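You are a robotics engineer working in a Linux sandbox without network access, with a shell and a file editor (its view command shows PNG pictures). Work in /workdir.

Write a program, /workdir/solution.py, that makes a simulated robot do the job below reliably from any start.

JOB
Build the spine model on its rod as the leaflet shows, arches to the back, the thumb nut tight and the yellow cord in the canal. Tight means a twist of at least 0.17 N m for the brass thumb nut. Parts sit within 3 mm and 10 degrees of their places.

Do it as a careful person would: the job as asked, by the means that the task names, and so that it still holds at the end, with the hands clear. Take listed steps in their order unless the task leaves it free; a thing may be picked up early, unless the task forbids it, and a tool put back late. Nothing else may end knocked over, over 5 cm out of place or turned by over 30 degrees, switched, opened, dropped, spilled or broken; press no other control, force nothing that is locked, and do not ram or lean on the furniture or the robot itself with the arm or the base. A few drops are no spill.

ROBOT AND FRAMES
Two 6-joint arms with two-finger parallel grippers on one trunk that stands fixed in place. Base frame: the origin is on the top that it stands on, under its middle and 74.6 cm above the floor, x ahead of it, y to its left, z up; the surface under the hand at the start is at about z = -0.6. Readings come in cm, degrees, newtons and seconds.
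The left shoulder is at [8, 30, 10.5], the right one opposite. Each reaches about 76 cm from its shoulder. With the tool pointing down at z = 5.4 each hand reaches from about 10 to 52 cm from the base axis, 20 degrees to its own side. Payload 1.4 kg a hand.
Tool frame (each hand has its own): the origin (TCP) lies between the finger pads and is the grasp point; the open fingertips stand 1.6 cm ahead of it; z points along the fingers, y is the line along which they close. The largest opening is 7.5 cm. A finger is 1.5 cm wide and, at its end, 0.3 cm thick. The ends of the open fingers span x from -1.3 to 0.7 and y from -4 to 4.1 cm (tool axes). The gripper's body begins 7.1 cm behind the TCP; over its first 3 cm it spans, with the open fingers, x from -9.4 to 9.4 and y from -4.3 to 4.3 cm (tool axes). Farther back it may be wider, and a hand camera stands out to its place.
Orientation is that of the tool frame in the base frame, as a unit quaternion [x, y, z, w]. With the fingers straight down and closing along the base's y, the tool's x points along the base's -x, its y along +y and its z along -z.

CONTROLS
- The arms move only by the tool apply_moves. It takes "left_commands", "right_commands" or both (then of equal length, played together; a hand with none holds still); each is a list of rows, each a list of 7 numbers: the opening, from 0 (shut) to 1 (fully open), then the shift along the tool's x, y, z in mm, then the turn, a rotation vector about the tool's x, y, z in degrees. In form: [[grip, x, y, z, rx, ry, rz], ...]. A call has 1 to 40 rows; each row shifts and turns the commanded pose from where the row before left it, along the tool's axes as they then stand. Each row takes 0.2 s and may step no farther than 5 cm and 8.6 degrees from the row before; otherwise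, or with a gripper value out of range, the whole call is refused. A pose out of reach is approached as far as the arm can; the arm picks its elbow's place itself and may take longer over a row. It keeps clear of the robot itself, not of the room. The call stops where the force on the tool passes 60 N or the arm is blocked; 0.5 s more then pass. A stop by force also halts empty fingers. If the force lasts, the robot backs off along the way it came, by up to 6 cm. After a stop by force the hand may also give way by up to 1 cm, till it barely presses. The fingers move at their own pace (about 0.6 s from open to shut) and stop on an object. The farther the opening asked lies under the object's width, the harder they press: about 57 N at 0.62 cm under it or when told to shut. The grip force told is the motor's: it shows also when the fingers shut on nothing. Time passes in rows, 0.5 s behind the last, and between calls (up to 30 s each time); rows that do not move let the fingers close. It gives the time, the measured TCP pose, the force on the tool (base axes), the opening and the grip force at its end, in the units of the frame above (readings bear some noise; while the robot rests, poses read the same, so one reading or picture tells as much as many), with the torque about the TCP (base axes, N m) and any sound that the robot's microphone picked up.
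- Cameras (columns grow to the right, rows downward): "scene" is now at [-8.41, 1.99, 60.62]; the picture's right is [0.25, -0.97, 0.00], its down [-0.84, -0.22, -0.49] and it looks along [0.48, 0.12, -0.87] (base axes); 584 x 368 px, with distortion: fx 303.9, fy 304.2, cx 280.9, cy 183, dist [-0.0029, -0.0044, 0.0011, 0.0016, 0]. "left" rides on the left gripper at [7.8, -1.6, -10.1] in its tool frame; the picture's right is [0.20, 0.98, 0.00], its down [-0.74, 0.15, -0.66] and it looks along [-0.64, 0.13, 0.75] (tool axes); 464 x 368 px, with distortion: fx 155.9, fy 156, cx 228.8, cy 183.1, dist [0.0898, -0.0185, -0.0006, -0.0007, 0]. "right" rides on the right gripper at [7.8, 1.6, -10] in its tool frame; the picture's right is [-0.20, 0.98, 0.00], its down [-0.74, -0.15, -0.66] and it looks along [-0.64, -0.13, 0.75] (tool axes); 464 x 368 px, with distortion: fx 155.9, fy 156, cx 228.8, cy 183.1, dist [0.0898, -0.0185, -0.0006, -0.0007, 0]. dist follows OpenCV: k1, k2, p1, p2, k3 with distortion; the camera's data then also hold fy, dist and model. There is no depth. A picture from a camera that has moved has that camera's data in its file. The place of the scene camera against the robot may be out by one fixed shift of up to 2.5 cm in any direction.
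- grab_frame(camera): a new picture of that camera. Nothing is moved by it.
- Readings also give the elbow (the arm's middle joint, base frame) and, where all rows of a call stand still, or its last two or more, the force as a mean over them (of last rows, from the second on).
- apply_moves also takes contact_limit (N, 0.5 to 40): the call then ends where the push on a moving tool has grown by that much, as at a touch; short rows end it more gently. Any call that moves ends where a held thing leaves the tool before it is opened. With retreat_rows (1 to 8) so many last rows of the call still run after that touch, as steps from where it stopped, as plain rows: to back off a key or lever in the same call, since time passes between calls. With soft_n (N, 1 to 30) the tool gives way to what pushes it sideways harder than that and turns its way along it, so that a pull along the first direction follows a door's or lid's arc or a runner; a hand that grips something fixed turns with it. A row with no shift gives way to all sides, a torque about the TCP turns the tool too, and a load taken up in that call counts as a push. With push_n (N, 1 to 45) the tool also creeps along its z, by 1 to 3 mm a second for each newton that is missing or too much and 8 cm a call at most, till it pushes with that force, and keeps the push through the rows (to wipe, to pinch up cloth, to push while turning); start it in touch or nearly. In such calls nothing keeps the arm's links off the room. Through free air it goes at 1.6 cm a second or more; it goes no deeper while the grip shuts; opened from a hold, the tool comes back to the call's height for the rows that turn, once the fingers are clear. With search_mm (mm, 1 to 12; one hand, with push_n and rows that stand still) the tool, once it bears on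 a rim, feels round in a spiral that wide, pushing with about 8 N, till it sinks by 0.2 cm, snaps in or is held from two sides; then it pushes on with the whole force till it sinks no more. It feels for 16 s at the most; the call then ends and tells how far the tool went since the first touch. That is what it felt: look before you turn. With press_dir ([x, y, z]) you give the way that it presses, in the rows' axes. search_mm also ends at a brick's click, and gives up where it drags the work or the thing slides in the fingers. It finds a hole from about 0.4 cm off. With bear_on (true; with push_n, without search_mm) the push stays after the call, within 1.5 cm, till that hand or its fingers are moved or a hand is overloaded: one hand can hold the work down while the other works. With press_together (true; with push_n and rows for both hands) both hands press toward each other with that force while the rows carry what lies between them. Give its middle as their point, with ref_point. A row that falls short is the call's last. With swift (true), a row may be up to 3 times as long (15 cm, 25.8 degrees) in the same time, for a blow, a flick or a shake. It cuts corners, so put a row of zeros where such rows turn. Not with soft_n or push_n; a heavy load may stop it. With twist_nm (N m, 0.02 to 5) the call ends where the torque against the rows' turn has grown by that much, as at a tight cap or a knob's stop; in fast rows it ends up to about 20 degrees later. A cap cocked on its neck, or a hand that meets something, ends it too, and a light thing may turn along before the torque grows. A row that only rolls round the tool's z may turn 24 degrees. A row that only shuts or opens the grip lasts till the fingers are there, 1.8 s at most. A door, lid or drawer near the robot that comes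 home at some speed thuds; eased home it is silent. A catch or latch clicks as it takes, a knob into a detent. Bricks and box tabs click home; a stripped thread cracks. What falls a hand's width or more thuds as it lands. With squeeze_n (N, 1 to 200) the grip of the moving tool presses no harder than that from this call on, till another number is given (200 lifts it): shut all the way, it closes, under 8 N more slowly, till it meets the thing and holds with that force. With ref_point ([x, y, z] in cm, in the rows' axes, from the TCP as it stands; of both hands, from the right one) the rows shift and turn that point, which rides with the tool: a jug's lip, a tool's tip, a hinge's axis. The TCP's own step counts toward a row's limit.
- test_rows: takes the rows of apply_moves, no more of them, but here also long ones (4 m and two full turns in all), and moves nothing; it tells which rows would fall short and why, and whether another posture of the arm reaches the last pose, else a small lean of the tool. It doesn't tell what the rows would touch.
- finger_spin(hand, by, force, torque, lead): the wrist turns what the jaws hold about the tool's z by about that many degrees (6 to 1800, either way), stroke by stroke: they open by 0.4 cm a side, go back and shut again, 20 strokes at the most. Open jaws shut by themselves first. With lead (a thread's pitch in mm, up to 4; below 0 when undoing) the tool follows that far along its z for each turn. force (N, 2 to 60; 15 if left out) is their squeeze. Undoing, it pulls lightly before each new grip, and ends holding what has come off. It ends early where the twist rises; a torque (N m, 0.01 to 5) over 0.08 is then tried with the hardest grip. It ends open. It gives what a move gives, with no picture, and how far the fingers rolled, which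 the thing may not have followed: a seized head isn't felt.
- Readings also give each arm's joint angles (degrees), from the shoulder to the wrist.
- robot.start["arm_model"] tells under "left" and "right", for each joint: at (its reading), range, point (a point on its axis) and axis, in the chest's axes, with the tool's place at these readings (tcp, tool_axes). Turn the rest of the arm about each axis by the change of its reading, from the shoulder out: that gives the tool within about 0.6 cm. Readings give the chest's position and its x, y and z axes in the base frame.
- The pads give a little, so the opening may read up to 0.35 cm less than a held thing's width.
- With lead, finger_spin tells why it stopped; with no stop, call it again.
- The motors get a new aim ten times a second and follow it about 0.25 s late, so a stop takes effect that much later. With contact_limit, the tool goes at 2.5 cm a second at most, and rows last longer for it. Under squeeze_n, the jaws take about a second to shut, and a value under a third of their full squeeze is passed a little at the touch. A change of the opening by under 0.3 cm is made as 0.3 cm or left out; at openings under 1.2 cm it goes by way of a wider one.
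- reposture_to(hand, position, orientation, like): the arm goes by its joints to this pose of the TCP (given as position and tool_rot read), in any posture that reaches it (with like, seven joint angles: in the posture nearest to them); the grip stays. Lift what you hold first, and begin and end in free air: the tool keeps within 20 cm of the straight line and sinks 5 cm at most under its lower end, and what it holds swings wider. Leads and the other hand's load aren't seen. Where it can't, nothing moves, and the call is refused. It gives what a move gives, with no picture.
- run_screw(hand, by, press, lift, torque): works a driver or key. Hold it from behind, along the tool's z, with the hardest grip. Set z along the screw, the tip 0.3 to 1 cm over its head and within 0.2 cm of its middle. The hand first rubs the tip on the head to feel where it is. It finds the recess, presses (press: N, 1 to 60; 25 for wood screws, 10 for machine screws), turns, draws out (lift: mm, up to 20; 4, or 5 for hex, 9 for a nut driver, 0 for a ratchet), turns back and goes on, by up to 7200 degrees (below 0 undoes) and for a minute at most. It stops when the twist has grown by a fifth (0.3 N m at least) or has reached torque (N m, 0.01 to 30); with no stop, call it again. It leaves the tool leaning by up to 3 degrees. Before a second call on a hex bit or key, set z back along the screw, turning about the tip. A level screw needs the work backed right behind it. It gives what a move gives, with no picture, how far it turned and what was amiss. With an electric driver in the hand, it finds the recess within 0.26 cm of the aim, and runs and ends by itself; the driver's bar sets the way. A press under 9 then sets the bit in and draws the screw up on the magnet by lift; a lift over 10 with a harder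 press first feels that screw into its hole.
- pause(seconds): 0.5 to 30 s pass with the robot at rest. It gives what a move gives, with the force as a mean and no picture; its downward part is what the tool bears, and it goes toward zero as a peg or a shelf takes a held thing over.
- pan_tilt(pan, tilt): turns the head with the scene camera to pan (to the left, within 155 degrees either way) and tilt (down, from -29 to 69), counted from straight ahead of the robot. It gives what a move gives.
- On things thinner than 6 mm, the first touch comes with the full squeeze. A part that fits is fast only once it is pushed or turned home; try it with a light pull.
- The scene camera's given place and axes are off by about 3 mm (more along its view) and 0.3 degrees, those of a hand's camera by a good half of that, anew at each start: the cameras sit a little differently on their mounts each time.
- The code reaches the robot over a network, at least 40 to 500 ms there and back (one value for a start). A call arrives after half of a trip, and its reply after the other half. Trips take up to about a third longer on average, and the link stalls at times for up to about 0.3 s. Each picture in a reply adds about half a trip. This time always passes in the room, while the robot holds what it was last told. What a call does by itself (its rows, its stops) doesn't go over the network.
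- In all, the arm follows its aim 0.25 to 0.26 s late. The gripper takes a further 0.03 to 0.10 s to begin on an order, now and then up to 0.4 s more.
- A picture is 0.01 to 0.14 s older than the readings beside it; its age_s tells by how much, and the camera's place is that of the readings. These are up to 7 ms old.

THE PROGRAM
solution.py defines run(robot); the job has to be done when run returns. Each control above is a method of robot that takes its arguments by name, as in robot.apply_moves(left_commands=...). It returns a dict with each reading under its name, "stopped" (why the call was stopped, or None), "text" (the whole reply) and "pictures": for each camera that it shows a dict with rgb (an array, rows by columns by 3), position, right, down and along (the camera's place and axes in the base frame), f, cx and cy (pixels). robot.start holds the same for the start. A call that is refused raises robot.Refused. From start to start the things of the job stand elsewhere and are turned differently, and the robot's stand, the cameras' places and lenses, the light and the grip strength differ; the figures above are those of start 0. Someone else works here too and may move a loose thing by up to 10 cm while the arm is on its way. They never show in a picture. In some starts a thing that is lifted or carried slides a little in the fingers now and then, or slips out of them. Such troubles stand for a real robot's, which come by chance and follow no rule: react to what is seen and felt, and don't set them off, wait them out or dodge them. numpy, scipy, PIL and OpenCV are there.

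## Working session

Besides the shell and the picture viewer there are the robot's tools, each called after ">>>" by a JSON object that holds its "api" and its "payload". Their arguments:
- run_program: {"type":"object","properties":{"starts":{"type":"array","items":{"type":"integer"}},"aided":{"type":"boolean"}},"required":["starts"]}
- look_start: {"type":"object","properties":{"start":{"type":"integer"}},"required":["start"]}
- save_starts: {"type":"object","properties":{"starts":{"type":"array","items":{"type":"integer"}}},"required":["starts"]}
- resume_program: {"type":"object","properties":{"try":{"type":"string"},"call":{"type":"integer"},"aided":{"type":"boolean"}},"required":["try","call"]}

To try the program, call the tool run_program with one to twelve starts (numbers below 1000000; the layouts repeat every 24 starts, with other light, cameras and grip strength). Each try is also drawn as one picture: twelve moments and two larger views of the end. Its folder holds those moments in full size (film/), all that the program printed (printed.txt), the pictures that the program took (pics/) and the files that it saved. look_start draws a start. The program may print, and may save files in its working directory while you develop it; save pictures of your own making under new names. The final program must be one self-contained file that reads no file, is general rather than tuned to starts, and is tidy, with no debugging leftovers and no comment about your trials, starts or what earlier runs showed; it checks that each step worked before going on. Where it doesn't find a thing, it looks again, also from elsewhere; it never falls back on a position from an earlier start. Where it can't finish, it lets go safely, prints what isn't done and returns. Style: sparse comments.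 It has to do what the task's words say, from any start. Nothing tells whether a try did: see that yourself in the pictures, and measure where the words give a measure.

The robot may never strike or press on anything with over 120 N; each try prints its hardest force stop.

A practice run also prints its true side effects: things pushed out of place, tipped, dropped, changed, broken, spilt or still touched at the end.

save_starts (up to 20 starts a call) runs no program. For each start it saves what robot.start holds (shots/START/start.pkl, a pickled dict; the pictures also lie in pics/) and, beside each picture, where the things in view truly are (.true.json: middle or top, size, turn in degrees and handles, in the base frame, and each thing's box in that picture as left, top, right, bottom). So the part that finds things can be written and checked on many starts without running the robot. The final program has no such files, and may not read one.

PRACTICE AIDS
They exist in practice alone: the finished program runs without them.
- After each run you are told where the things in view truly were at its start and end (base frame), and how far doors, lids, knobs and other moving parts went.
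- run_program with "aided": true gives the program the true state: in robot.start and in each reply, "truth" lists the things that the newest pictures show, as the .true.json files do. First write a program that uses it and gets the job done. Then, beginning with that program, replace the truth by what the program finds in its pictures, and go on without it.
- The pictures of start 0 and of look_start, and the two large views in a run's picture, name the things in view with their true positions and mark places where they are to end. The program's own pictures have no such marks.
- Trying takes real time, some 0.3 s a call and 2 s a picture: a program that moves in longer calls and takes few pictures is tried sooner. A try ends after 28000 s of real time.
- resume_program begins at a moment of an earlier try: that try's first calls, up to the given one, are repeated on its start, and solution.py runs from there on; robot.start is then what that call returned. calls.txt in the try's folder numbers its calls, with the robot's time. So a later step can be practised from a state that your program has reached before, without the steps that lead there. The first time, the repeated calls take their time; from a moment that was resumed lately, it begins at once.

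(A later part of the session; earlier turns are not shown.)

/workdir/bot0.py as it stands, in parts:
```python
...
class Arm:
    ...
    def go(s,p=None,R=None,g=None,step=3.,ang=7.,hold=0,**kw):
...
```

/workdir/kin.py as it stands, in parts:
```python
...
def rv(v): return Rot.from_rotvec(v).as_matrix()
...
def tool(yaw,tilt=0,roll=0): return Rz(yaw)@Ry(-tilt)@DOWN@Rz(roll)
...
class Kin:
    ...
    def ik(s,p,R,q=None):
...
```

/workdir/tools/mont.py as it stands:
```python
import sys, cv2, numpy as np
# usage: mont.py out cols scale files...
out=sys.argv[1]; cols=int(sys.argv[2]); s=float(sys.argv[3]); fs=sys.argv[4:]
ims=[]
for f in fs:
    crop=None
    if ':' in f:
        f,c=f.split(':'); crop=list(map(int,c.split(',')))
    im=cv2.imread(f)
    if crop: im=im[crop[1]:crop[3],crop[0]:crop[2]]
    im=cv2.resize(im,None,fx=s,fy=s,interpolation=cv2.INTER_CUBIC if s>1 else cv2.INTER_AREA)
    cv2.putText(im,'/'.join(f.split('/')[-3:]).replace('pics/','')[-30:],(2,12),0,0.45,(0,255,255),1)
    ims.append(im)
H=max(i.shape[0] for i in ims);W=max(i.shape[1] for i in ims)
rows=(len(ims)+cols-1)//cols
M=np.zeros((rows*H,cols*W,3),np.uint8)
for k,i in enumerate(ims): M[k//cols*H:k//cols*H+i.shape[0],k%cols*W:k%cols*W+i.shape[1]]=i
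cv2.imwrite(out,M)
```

View /workdir/runs/004_start11/film.png

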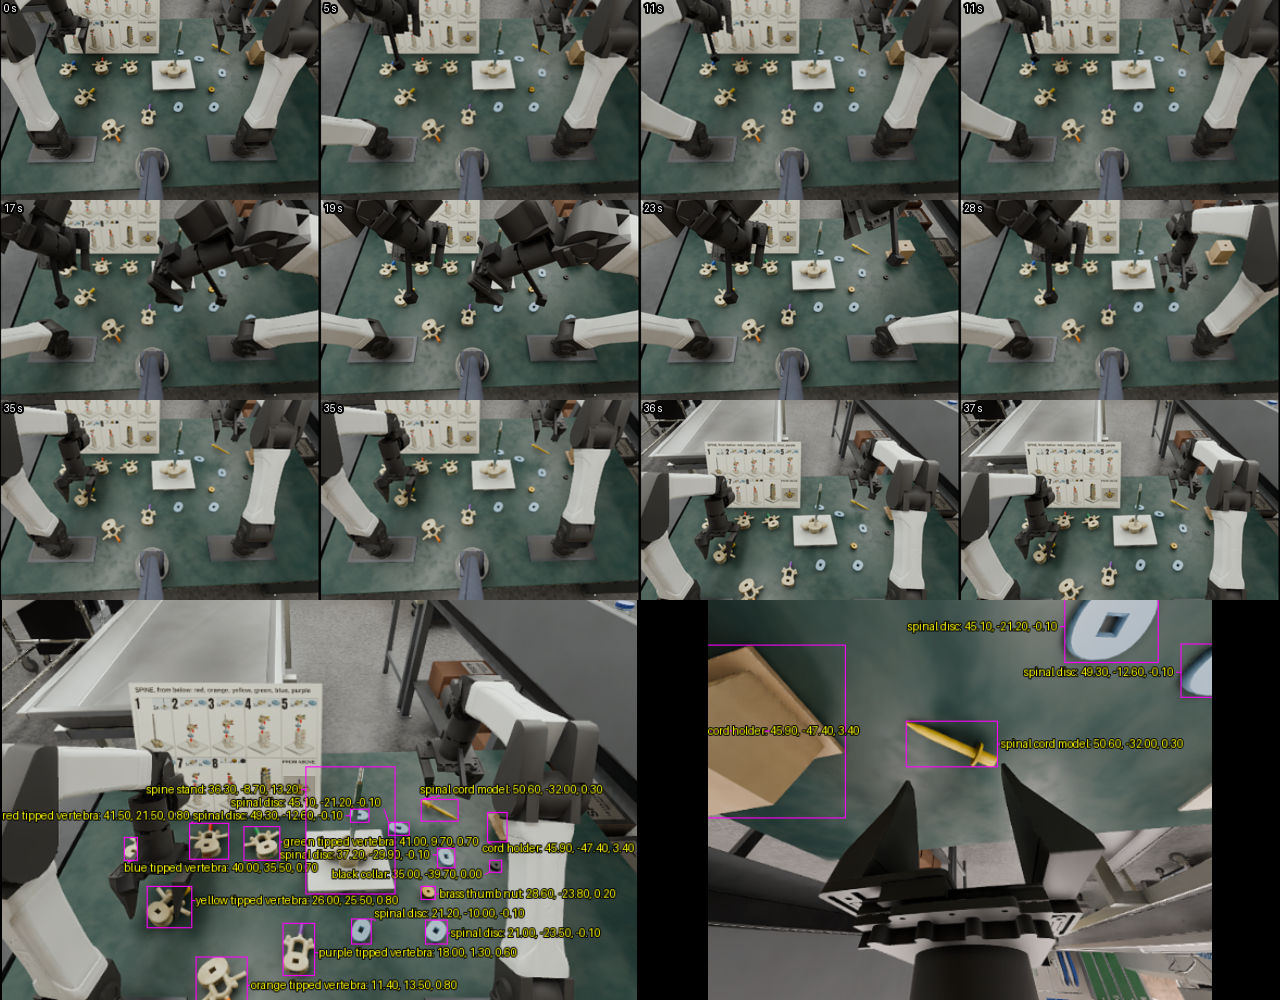

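```bash
cd /workdir; P=runs/004_start11/pics; sed -i 's/^    if crop: /    if "scene" not in f and "pics" in f and not crop: im=im[::-1,::-1].copy()\n    if crop: /' tools/mont.py; python3 tools/mont.py v/a.png 2 2 $P/008_left.png $P/010_left.png $P/012_left.png $P/015_left.png;  python3 tools/mont.py v/b.png 2 2 $P/020_right.png $P/022_right.png $P/025_right.png $P/027_right.png; python3 tools/mont.py v/c.png 3 1.4 $P/030_right.png $P/032_right.png $P/035_right.png $P/037_right.png $P/039_left.png $P/042_left.png
```

```text
(no output)
```

View /workdir/v/a.png

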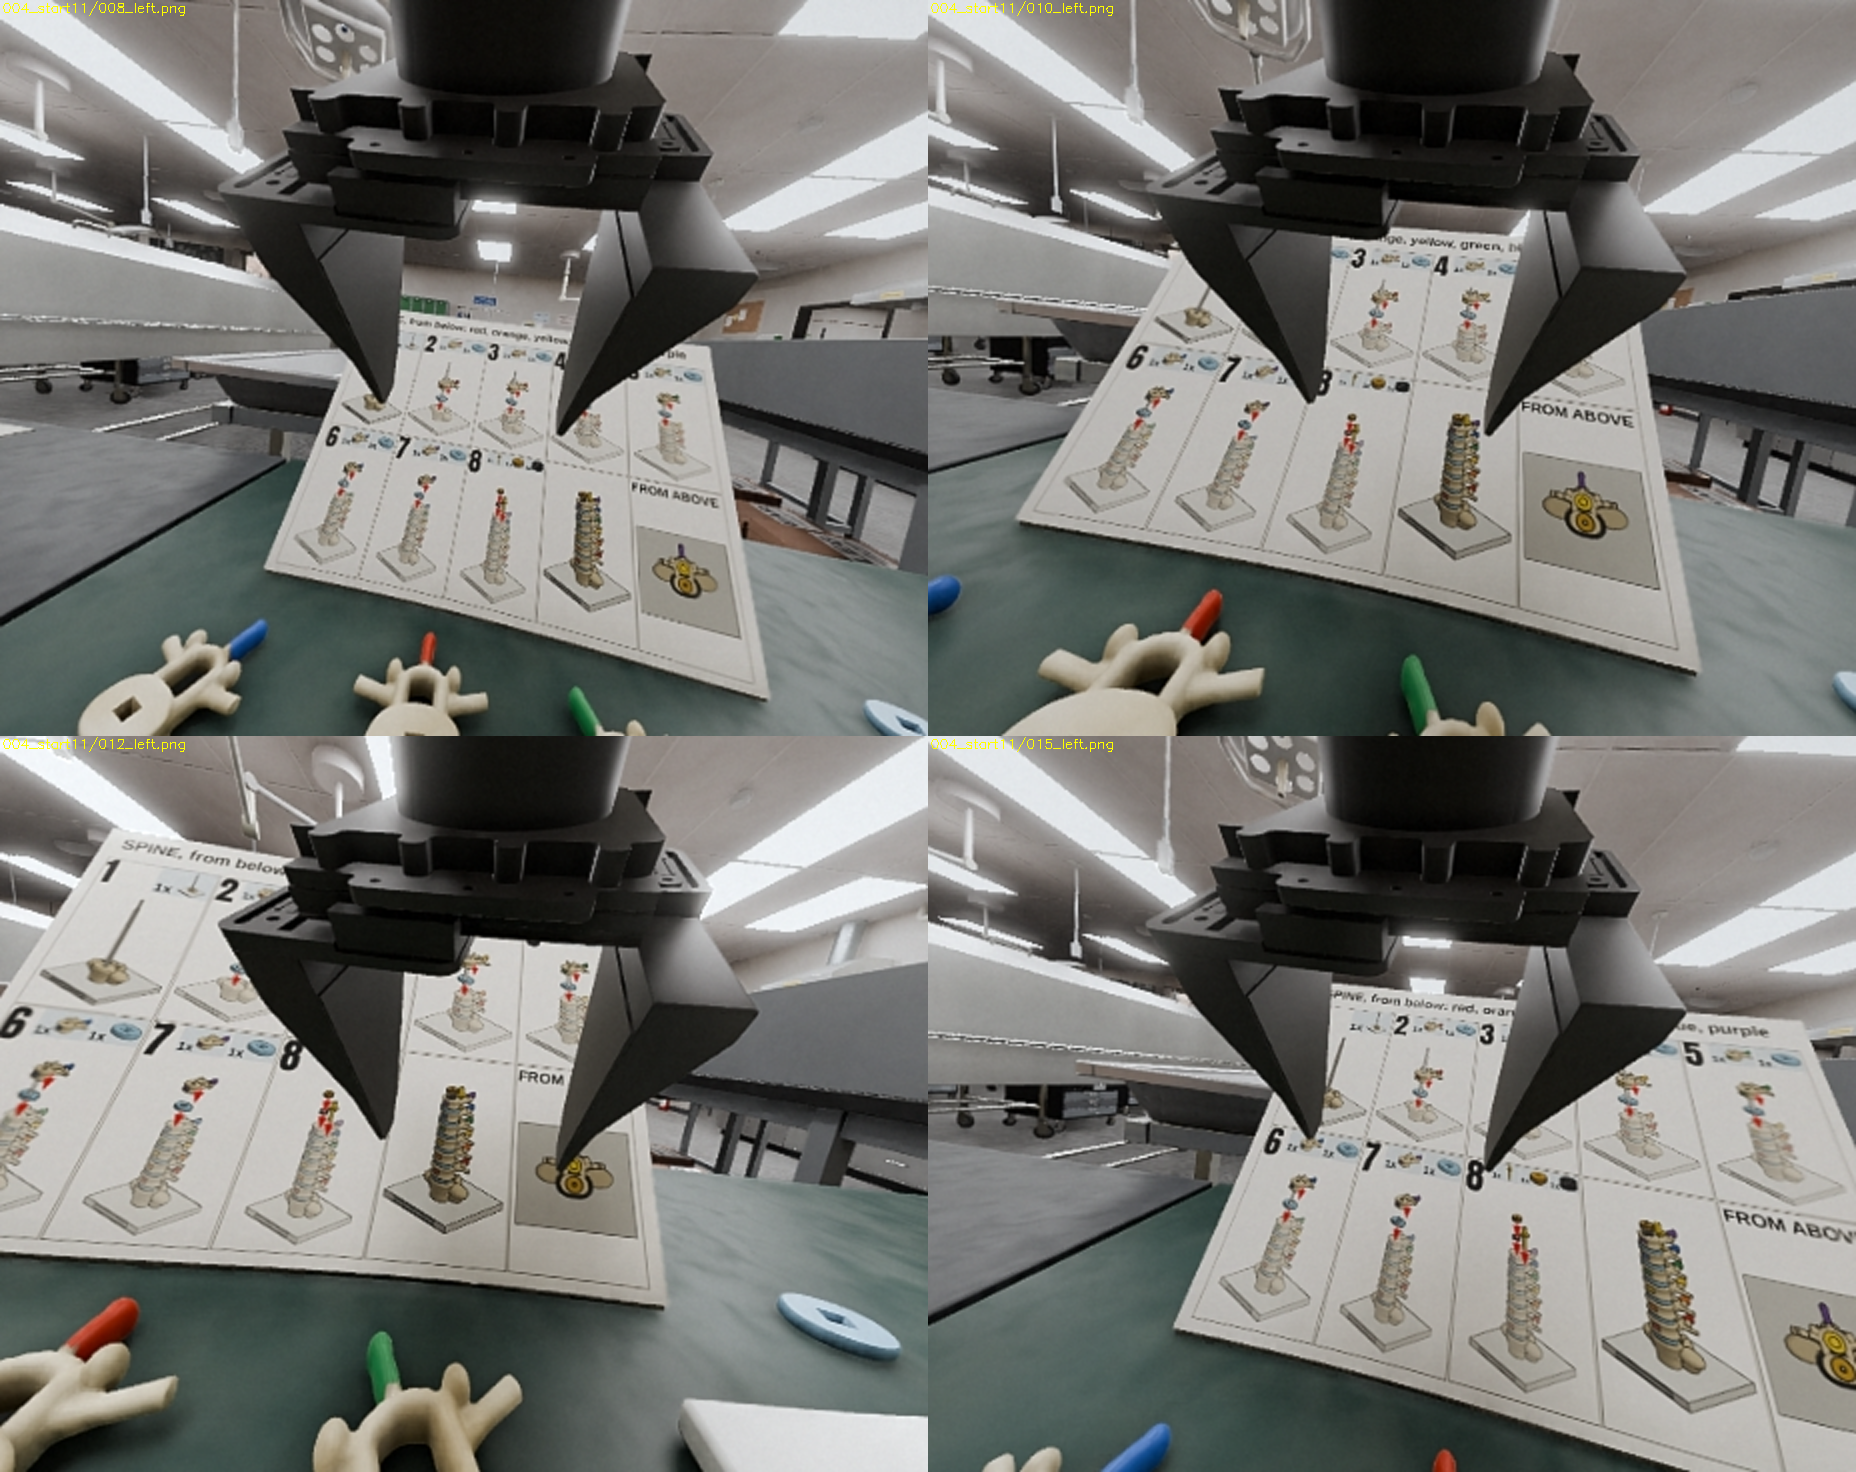

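View /workdir/v/b.png

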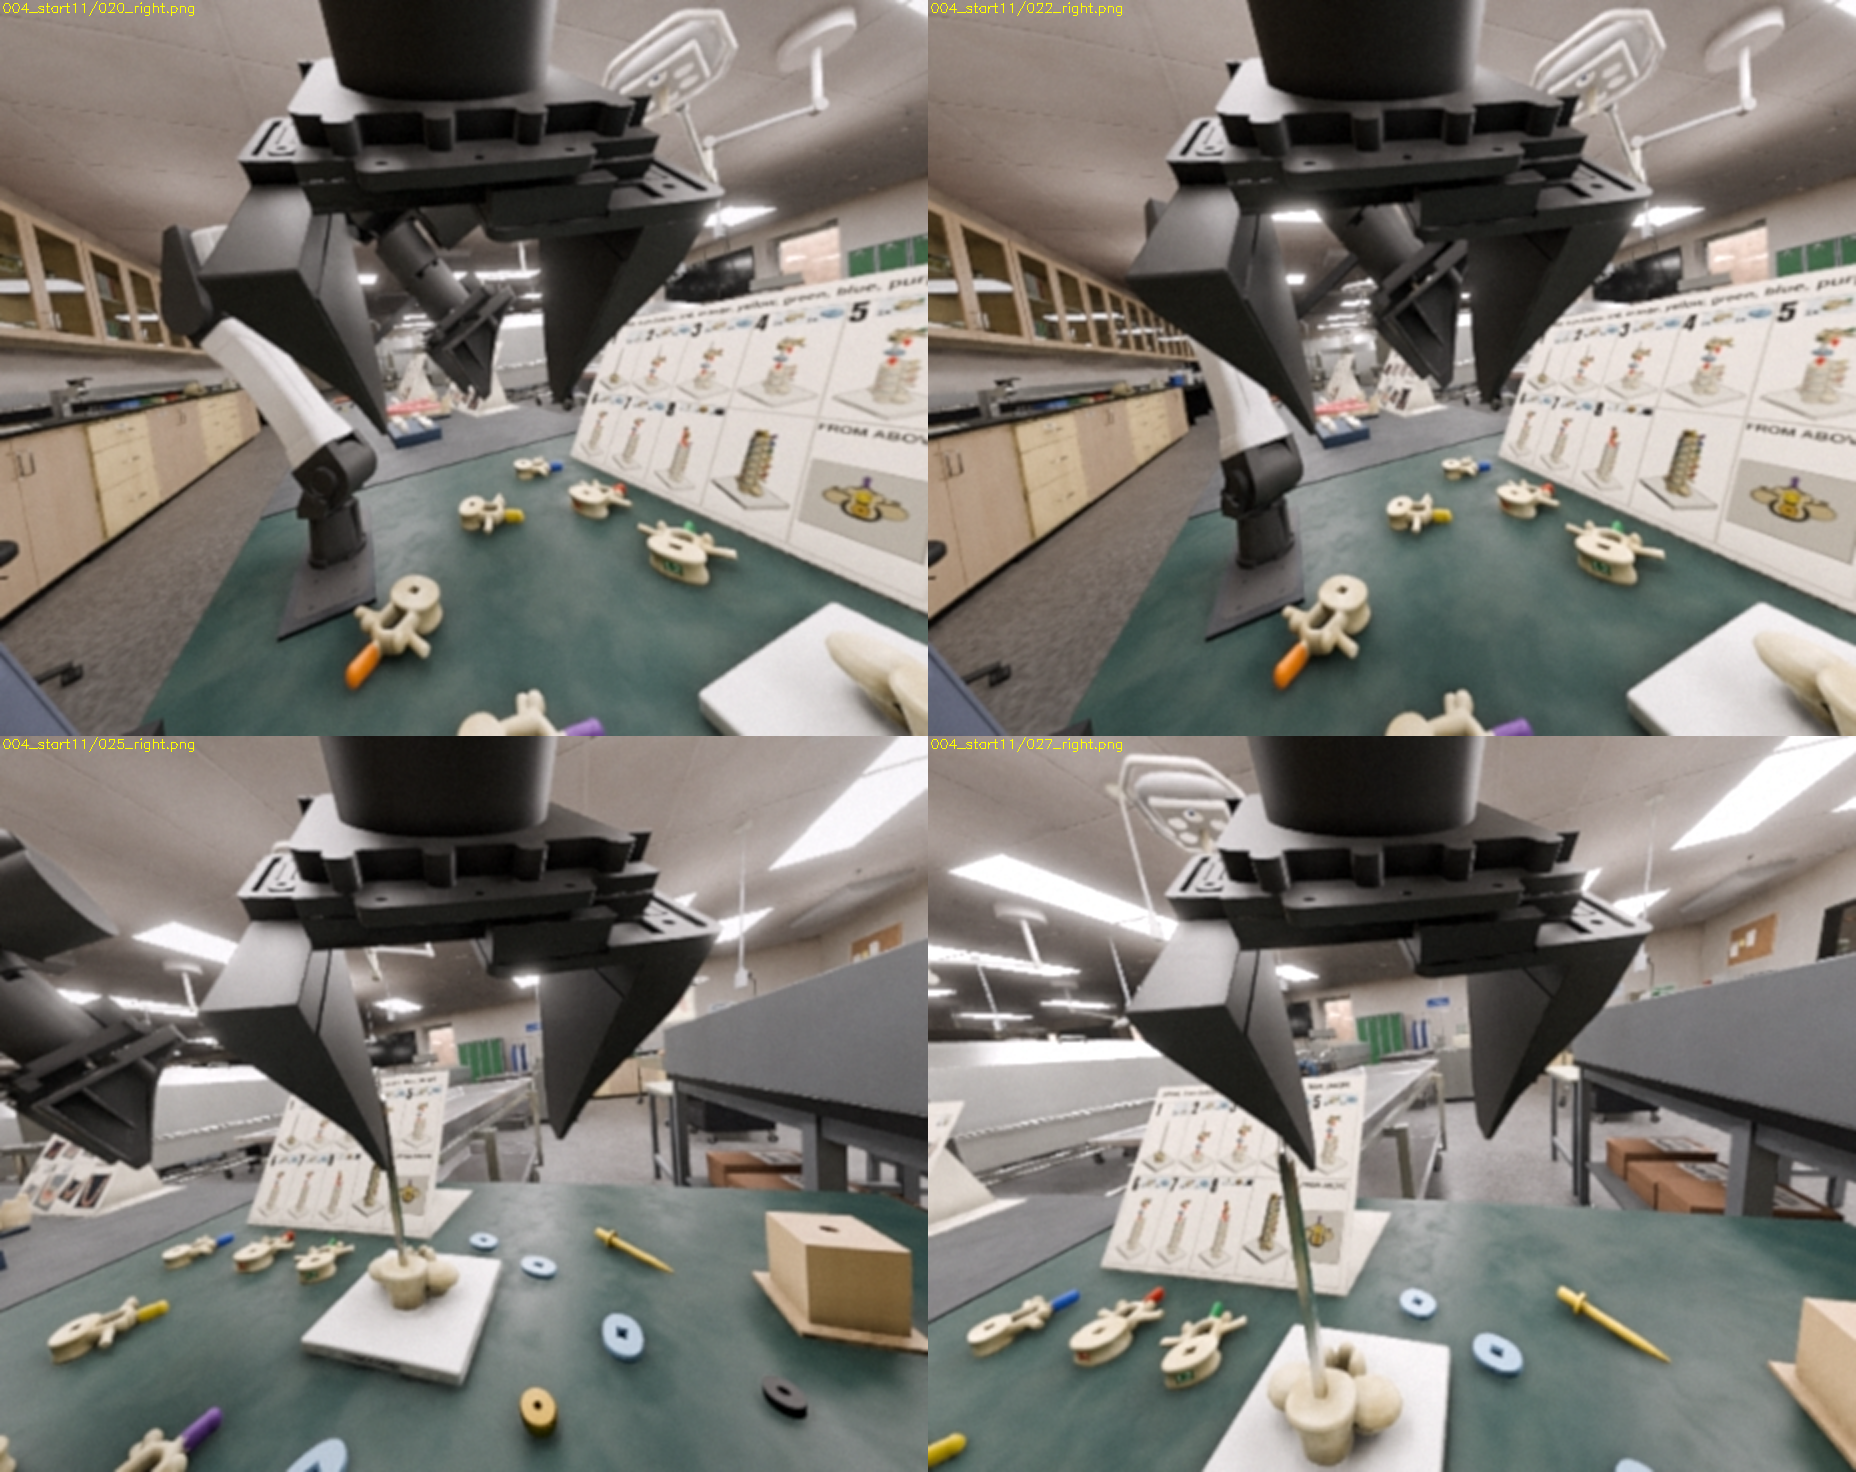

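View /workdir/v/c.png

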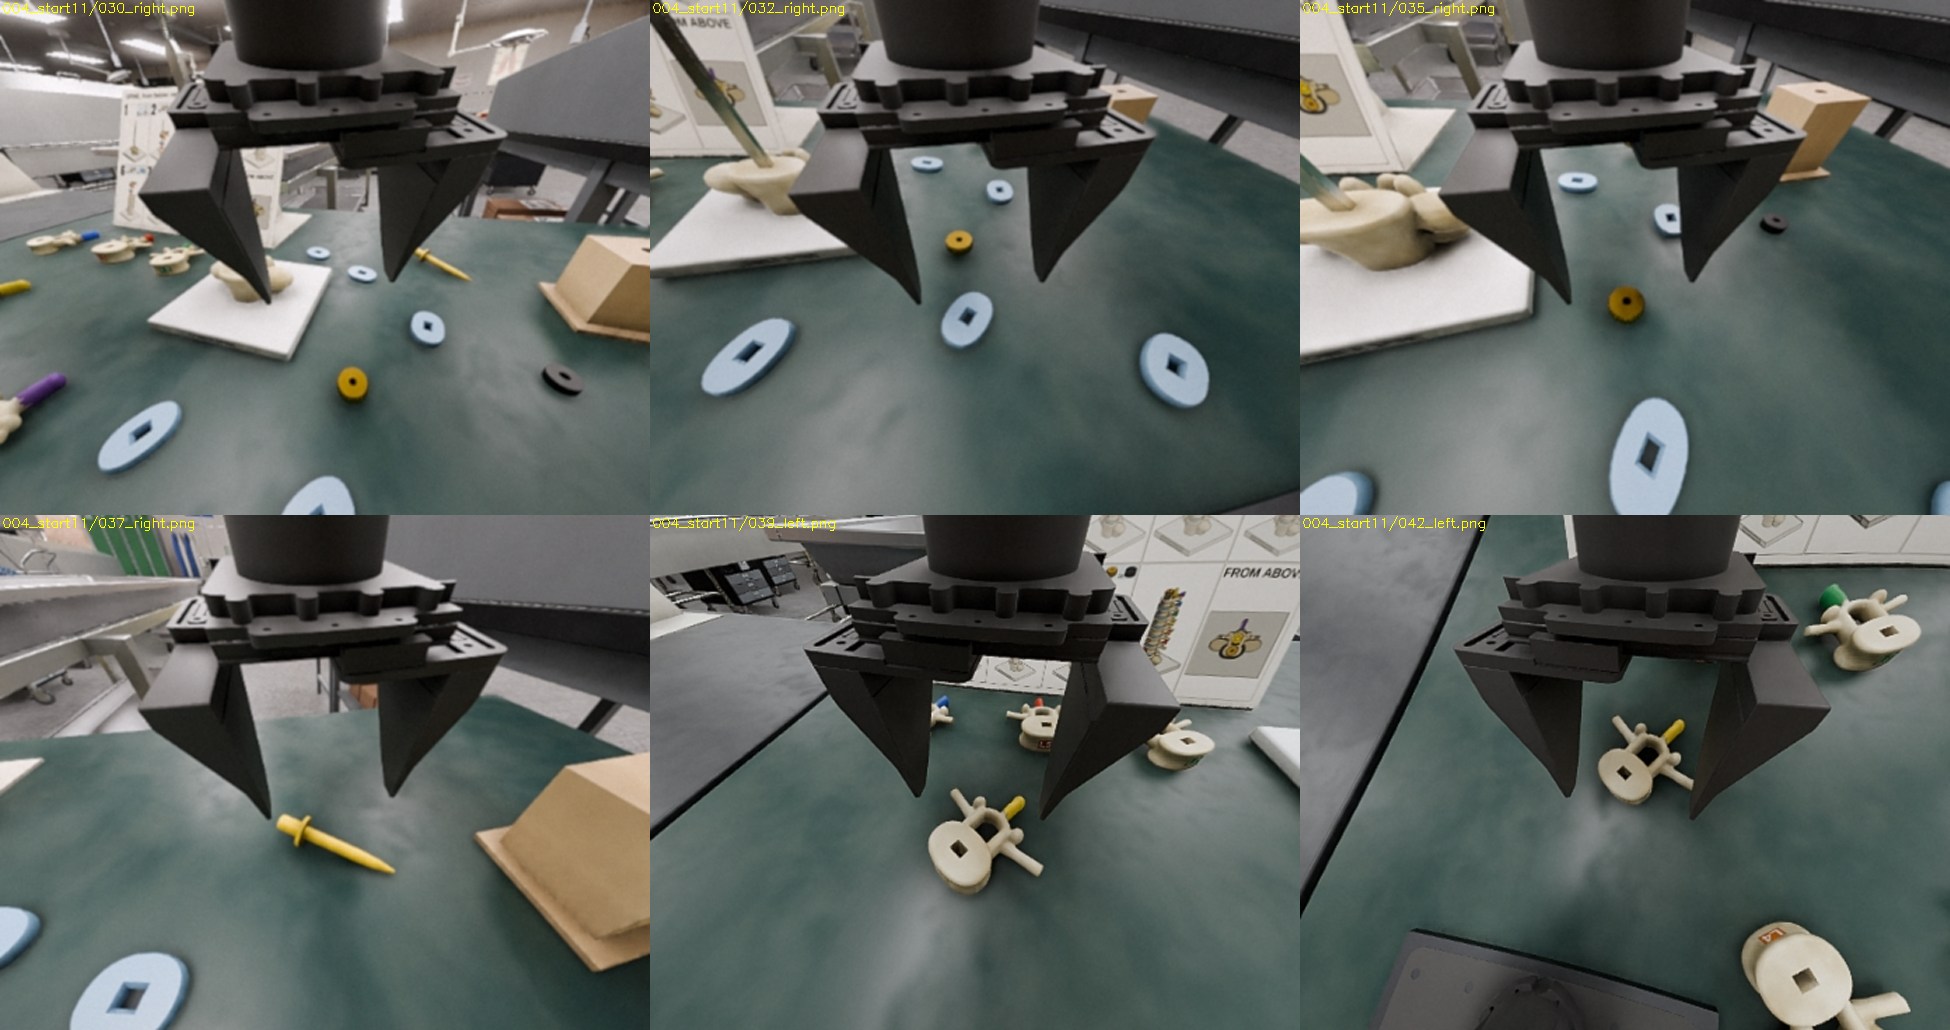

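```bash
cd /workdir; cat > tools/u.py <<'E'
import sys,pickle,json,cv2,numpy as np
sys.path.insert(0,'/workdir')
np.set_printoptions(suppress=True,precision=2,linewidth=170)
from kin import *
def camof(p):
    K=np.array([[p['f'],0,p['cx']],[0,p['fy'],p['cy']],[0,0,1.]]);R=Rot.from_matrix(np.array([p['right'],p['down'],p['along']]).T).as_matrix()
    return K,np.array(p['dist']),R,np.array(p['position'])
def proj(c,X):
    K,D,R,t=c;Y=(np.atleast_2d(X)-t)@R;x=Y[:,0]/Y[:,2];y=Y[:,1]/Y[:,2];r=x*x+y*y;k=1+D[0]*r+D[1]*r*r
    uv=np.c_[K[0,0]*(x*k+2*D[2]*x*y+D[3]*(r+2*x*x))+K[0,2],K[1,1]*(y*k+D[2]*(r+2*y*y)+2*D[3]*x*y)+K[1,2]]
    uv[(Y[:,2]<0)|(r>4)]=-999
    return uv
def mont(ims,cols,out):
    H=max(i.shape[0] for i in ims);W=max(i.shape[1] for i in ims)
    M=np.zeros(((len(ims)+cols-1)//cols*H,cols*W,3),np.uint8)
    for k,i in enumerate(ims):
        if i.ndim==2:i=np.dstack([i]*3)
        M[k//cols*H:k//cols*H+i.shape[0],k%cols*W:k%cols*W+i.shape[1]]=i
    cv2.imwrite(out,M[:,:,::-1])
E
python3 - <<'E'
import sys;sys.path.insert(0,'tools')
from u import *
S=pickle.load(open('runs/004_start11/shots.pkl','rb'))
print(S[0]['truth'][:2] if isinstance(S[0]['truth'],list) else S[0]['truth'])
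ims=[]
for i in (0,5,7,8,10,11,12,13,15):
    d=S[i];p=d['pictures'][d['cam']];c=camof(p);im=p['rgb'].copy()
    for t in d['truth']:
        X=np.array(t['centre']);X[2]=t['foot_top_z'][1];u=proj(c,X)[0];cv2.circle(im,tuple(u.round().astype(int)),2,(255,0,0),-1)
    ims.append(im)
mont(ims,3,'v/a.png')
E
```

```text
[{'name': 'spinal disc', 'centre': [21.2, -10.0, -0.1], 'size': [4.4, 3.1, 0.8], 'yaw': -29.0, 'tilt': 0, 'foot_top_z': [-0.5, 0.3]}, {'name': 'red tipped vertebra', 'centre': [41.5, 21.5, 0.8], 'size': [8.6, 9.0, 2.6], 'yaw': -84.0, 'tilt': 0, 'foot_top_z': [-0.5, 2.1]}]
```

View /workdir/v/a.png

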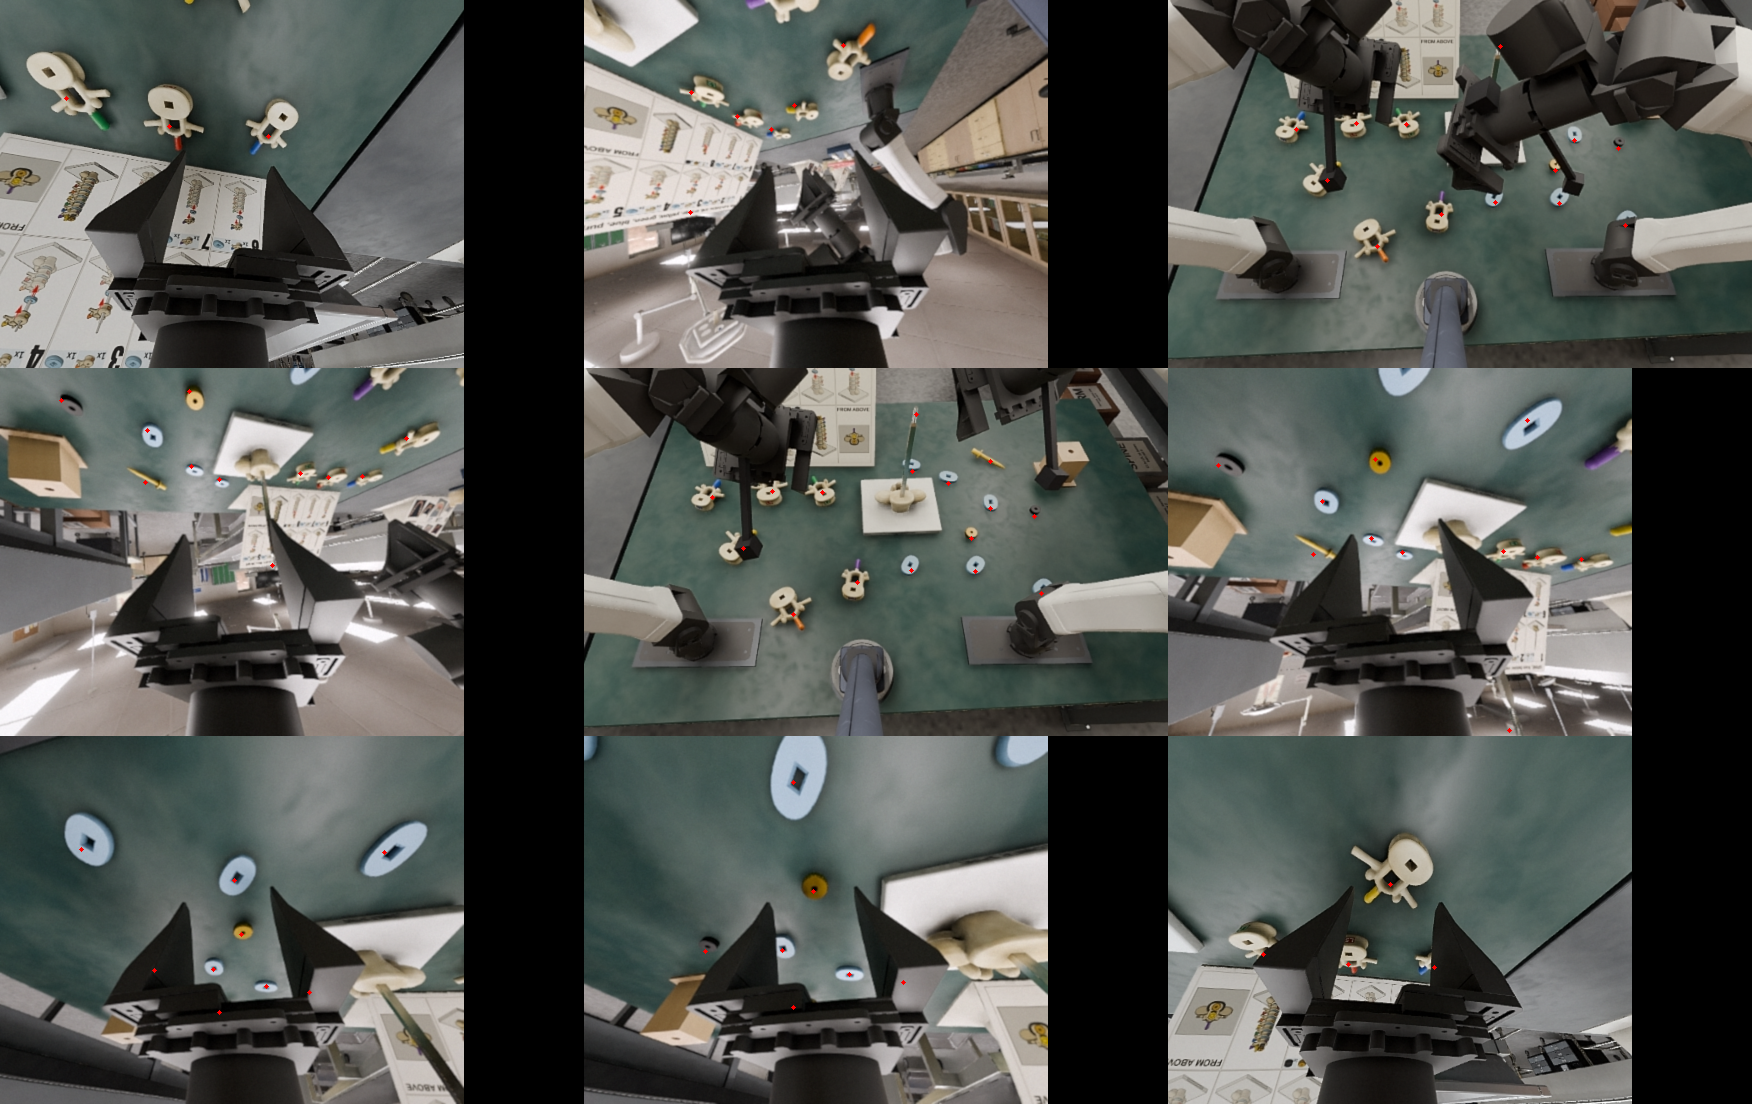

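```bash
cd /workdir; cat > e2.py <<'E'
def run(robot):
    L=Arm(robot,'left');R=Arm(robot,'right')
    rng=np.random.default_rng(1);D=[]
    def snap(A):
        d=robot.grab_frame(camera=A.side);D.append(dict(side=A.side,pic=d['pictures'][A.side],rd=A.d,truth=d.get('truth'),cp=A.cp,cR=A.cR))
    t=time.time()
    for A,sg in ((L,1),(R,-1)):
        A.go([30,30*sg,18],tool(0,20));n=0
        while n<36:
            p=np.array([rng.uniform(15,40),rng.uniform(12,55) if sg>0 else rng.uniform(-55,-24),rng.uniform(9 if sg>0 else 13,30)])
            az=np.degrees(np.arctan2(p[1]-30*sg,p[0]-6))
            T=tool(az+rng.uniform(-35,35),rng.uniform(-10,45),rng.uniform(-50,50))
            if A.K.ik(p,T)[1]<4:continue
            A.go(p,T,hold=1);snap(A);n+=1
        p=np.array([28,26*sg,20.]);T=tool(-20*sg,35);A.go(p,T,hold=1);snap(A)
        for ax in range(3):
            for dl in (1,-1):
                A.go(p+np.eye(3)[ax]*dl*3,T);A.go(p,T,hold=1);snap(A)
        for ax in range(3):
            for dl in (1,-1):
                A.go(p,T@rv(np.eye(3)[ax]*dl*.2));A.go(p,T,hold=1);snap(A)
        for ax in range(3):
            for k in (1,2,3,4,5,4,3,2,1,0,-1,-2,-3):
                A.go(p+np.eye(3)[ax]*k*.1,T)
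        A.go([22,36*sg,20],tool(0,30))
    pickle.dump(D,open('D.pkl','wb'));pickle.dump(robot.start,open('start.pkl','wb'))
    print('\n'*3000,time.time()-t)
E
cat kin.py bot0.py e2.py > solution.py
```

```text
(no output)
```

>>> {"api": "run_program", "payload": {"starts": [11,35,59], "aided": true}}

```text
start 11: the program ran to its end; ended at 334 s after 302 calls; force stops 0; side effects: none; picture: runs/005_start11/film.png
truly, at the start (base frame, cm): spinal disc middle [21.2, -10.0, -0.1], turned -29.0 degrees; red tipped vertebra middle [41.5, 21.5, 0.8], turned -84.0 degrees; spinal disc middle [45.1, -21.2, -0.1], turned 75.0 degrees; orange tipped vertebra middle [11.4, 13.5, 0.8], turned 126.0 degrees; yellow tipped vertebra middle [26.0, 25.5, 0.8], turned -125.0 degrees; spinal disc middle [37.2, -29.9, -0.1], turned -5.0 degrees; green tipped vertebra middle [41.0, 9.7, 0.7], turned -63.0 degrees; spinal disc middle [21.0, -23.5, -0.1], turned -42.0 degrees; blue tipped vertebra middle [40.0, 35.5, 0.7], turned -109.0 degrees; spinal disc middle [49.3, -12.6, -0.1], turned 71.0 degrees; purple tipped vertebra middle [18.0, 1.3, 0.6], turned -98.0 degrees; black collar middle [35.0, -39.7, 0.0], turned -14.0 degrees; spinal cord model middle [50.6, -32.0, 0.3], turned 148.0 degrees; brass thumb nut middle [28.6, -23.8, 0.2], turned -179.0 degrees; cord holder middle [45.9, -47.4, 3.4], turned -88.0 degrees; leaflet middle [58.7, 17.6, 12.8], turned -91.0 degrees
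truly, at the end (base frame, cm): spinal disc middle [21.2, -10.0, -0.1], turned -29.0 degrees; red tipped vertebra middle [41.5, 21.5, 0.8], turned -84.0 degrees; spinal disc middle [45.1, -21.2, -0.1], turned 75.0 degrees; orange tipped vertebra middle [9.2, 15.0, 0.8], turned 126.0 degrees; spinal disc middle [15.8, -36.0, -0.1], turned 131.0 degrees; yellow tipped vertebra middle [27.3, 28.2, 0.8], turned -130.0 degrees; spinal disc middle [37.2, -29.9, -0.1], turned -5.0 degrees; green tipped vertebra middle [41.0, 9.7, 0.7], turned -63.0 degrees; spinal disc middle [21.0, -23.5, -0.1], turned -42.0 degrees; blue tipped vertebra middle [40.0, 35.5, 0.7], turned -109.0 degrees; spinal disc middle [49.3, -12.6, -0.1], turned 71.0 degrees; purple tipped vertebra middle [18.0, 1.3, 0.6], turned -98.0 degrees; black collar middle [35.0, -39.7, 0.0], turned -14.0 degrees; spinal cord model middle [50.6, -32.0, 0.3], turned 148.0 degrees; brass thumb nut middle [28.6, -23.8, 0.2], turned -179.0 degrees; leaflet middle [58.7, 17.6, 12.8], turned -91.0 degrees













































































































































































































































































































































































































































































































































































































































































































































































































































































































































































































































































































































































































































































































































































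



































































































































































































































































































































































































































































































































































































































































































































































































































































































































































































































































































































































































 262.3283998966217

start 35: the program crashed; ended at 0 s after 1 calls; force stops 0; side effects: none; picture: runs/005_start35/film.png
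truly, at the start (base frame, cm): spinal disc middle [21.2, -10.0, -0.1], turned -29.0 degrees; red tipped vertebra middle [41.5, 21.5, 0.8], turned -84.0 degrees; spinal disc middle [45.1, -21.2, -0.1], turned 75.0 degrees; orange tipped vertebra middle [11.4, 13.5, 0.8], turned 126.0 degrees; yellow tipped vertebra middle [26.0, 25.5, 0.8], turned -125.0 degrees; spinal disc middle [37.2, -29.9, -0.1], turned -5.0 degrees; green tipped vertebra middle [41.0, 9.7, 0.7], turned -63.0 degrees; spinal disc middle [21.0, -23.5, -0.1], turned -42.0 degrees; blue tipped vertebra middle [40.0, 35.5, 0.7], turned -109.0 degrees; spinal disc middle [49.3, -12.6, -0.1], turned 71.0 degrees; purple tipped vertebra middle [18.0, 1.3, 0.6], turned -98.0 degrees; black collar middle [35.0, -39.7, 0.0], turned -14.0 degrees; spinal cord model middle [50.5, -32.2, 0.3], turned 148.0 degrees; brass thumb nut middle [28.6, -23.8, 0.2], turned -179.0 degrees; cord holder middle [45.9, -47.4, 3.4], turned -88.0 degrees; leaflet middle [58.7, 17.6, 12.8], turned -91.0 degrees
truly, at the end (base frame, cm): spinal disc middle [21.2, -10.0, -0.1], turned -29.0 degrees; red tipped vertebra middle [41.5, 21.5, 0.8], turned -84.0 degrees; spinal disc middle [45.1, -21.2, -0.1], turned 75.0 degrees; orange tipped vertebra middle [11.4, 13.5, 0.8], turned 126.0 degrees; yellow tipped vertebra middle [26.0, 25.5, 0.8], turned -125.0 degrees; spinal disc middle [37.2, -29.9, -0.1], turned -5.0 degrees; green tipped vertebra middle [41.0, 9.7, 0.7], turned -63.0 degrees; spinal disc middle [21.0, -23.5, -0.1], turned -42.0 degrees; blue tipped vertebra middle [40.0, 35.5, 0.7], turned -109.0 degrees; spinal disc middle [49.3, -12.6, -0.1], turned 71.0 degrees; purple tipped vertebra middle [18.0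, 1.3, 0.6], turned -98.0 degrees; black collar middle [35.0, -39.7, 0.0], turned -14.0 degrees; spinal cord model middle [50.5, -32.2, 0.3], turned 148.0 degrees; brass thumb nut middle [28.6, -23.8, 0.2], turned -179.0 degrees; cord holder middle [45.9, -47.4, 3.4], turned -88.0 degrees; leaflet middle [58.7, 17.6, 12.8], turned -91.0 degrees
Traceback (most recent call last):
  File "solution.py", line 70, in run
    A.go([30,30*sg,18],tool(0,20));n=0
    ~~~~^^^^^^^^^^^^^^^^^^^^^^^^^^
  File "solution.py", line 56, in go
    d=s.r.apply_moves(**{s.side+'_commands':rows[i:i+40]},**kw);s.read(d)
Refused: 1.0013333333333334 is not a number from 0 to 1

start 59: the program ran to its end; ended at 361 s after 302 calls; force stops 0; side effects: none; picture: runs/005_start59/film.png
truly, at the start (base frame, cm): spinal disc middle [21.2, -10.0, -0.1], turned -29.0 degrees; red tipped vertebra middle [41.5, 21.5, 0.8], turned -84.0 degrees; spinal disc middle [45.1, -21.2, -0.1], turned 75.0 degrees; orange tipped vertebra middle [11.4, 13.5, 0.8], turned 126.0 degrees; yellow tipped vertebra middle [26.0, 25.5, 0.8], turned -125.0 degrees; spinal disc middle [37.2, -29.9, -0.1], turned -5.0 degrees; green tipped vertebra middle [41.0, 9.7, 0.7], turned -63.0 degrees; spinal disc middle [21.0, -23.5, -0.1], turned -42.0 degrees; blue tipped vertebra middle [40.0, 35.5, 0.7], turned -109.0 degrees; spinal disc middle [49.3, -12.6, -0.1], turned 71.0 degrees; purple tipped vertebra middle [18.0, 1.3, 0.6], turned -98.0 degrees; black collar middle [35.0, -39.7, 0.0], turned -14.0 degrees; spinal cord model middle [50.4, -32.4, 0.3], turned 148.0 degrees; brass thumb nut middle [28.6, -23.8, 0.2], turned -179.0 degrees; cord holder middle [45.9, -47.4, 3.4],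 turned -88.0 degrees; leaflet middle [58.7, 17.6, 12.8], turned -91.0 degrees
truly, at the end (base frame, cm): spinal disc middle [21.2, -10.0, -0.1], turned -29.0 degrees; spinal disc middle [45.1, -21.2, -0.1], turned 75.0 degrees; orange tipped vertebra middle [10.1, 14.7, 0.8], turned 134.0 degrees; spinal disc middle [15.8, -36.0, -0.1], turned 131.0 degrees; yellow tipped vertebra middle [31.0, 24.0, 0.8], turned -146.0 degrees; spinal disc middle [37.2, -29.9, -0.1], turned -5.0 degrees; green tipped vertebra middle [41.0, 9.7, 0.7], turned -63.0 degrees; spinal disc middle [21.0, -23.5, -0.1], turned -42.0 degrees; blue tipped vertebra middle [40.0, 35.5, 0.7], turned -109.0 degrees; spinal disc middle [49.3, -12.6, -0.1], turned 71.0 degrees; purple tipped vertebra middle [18.0, 1.3, 0.6], turned -98.0 degrees; black collar middle [35.0, -39.7, 0.0], turned -14.0 degrees; spinal cord model middle [50.4, -32.4, 0.3], turned 148.0 degrees; brass thumb nut middle [28.6, -23.8, 0.2], turned -179.0 degrees; spine stand middle [36.3, -8.9, 13.2], turned -88.0 degrees; cord holder middle [45.9, -47.4, 3.4], turned -88.0 degrees
































































































































































































































































































































































































































































































































































































































































































































































































































































































































































































































































































































































































































































































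
















































































































































































































































































































































































































































































































































































































































































































































































































































































































































































































































































































































































































































































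 282.0082759857178
```

```bash
cd /workdir; ls runs
```

```text
002_start0
004_start11
005_start11
005_start35
005_start59
```

```bash
cd /workdir; P=runs/004_start11/pics; python3 tools/mont.py v/a.png 1 3 $P/023_scene.png:0,0,584,230 $P/028_scene.png:0,0,584,230 $P/022_right.png:150,130,380,300;  python3 tools/mont.py v/b.png 3 1 runs/005_start11/film/0[0-5]*
```

```text
(no output)
```

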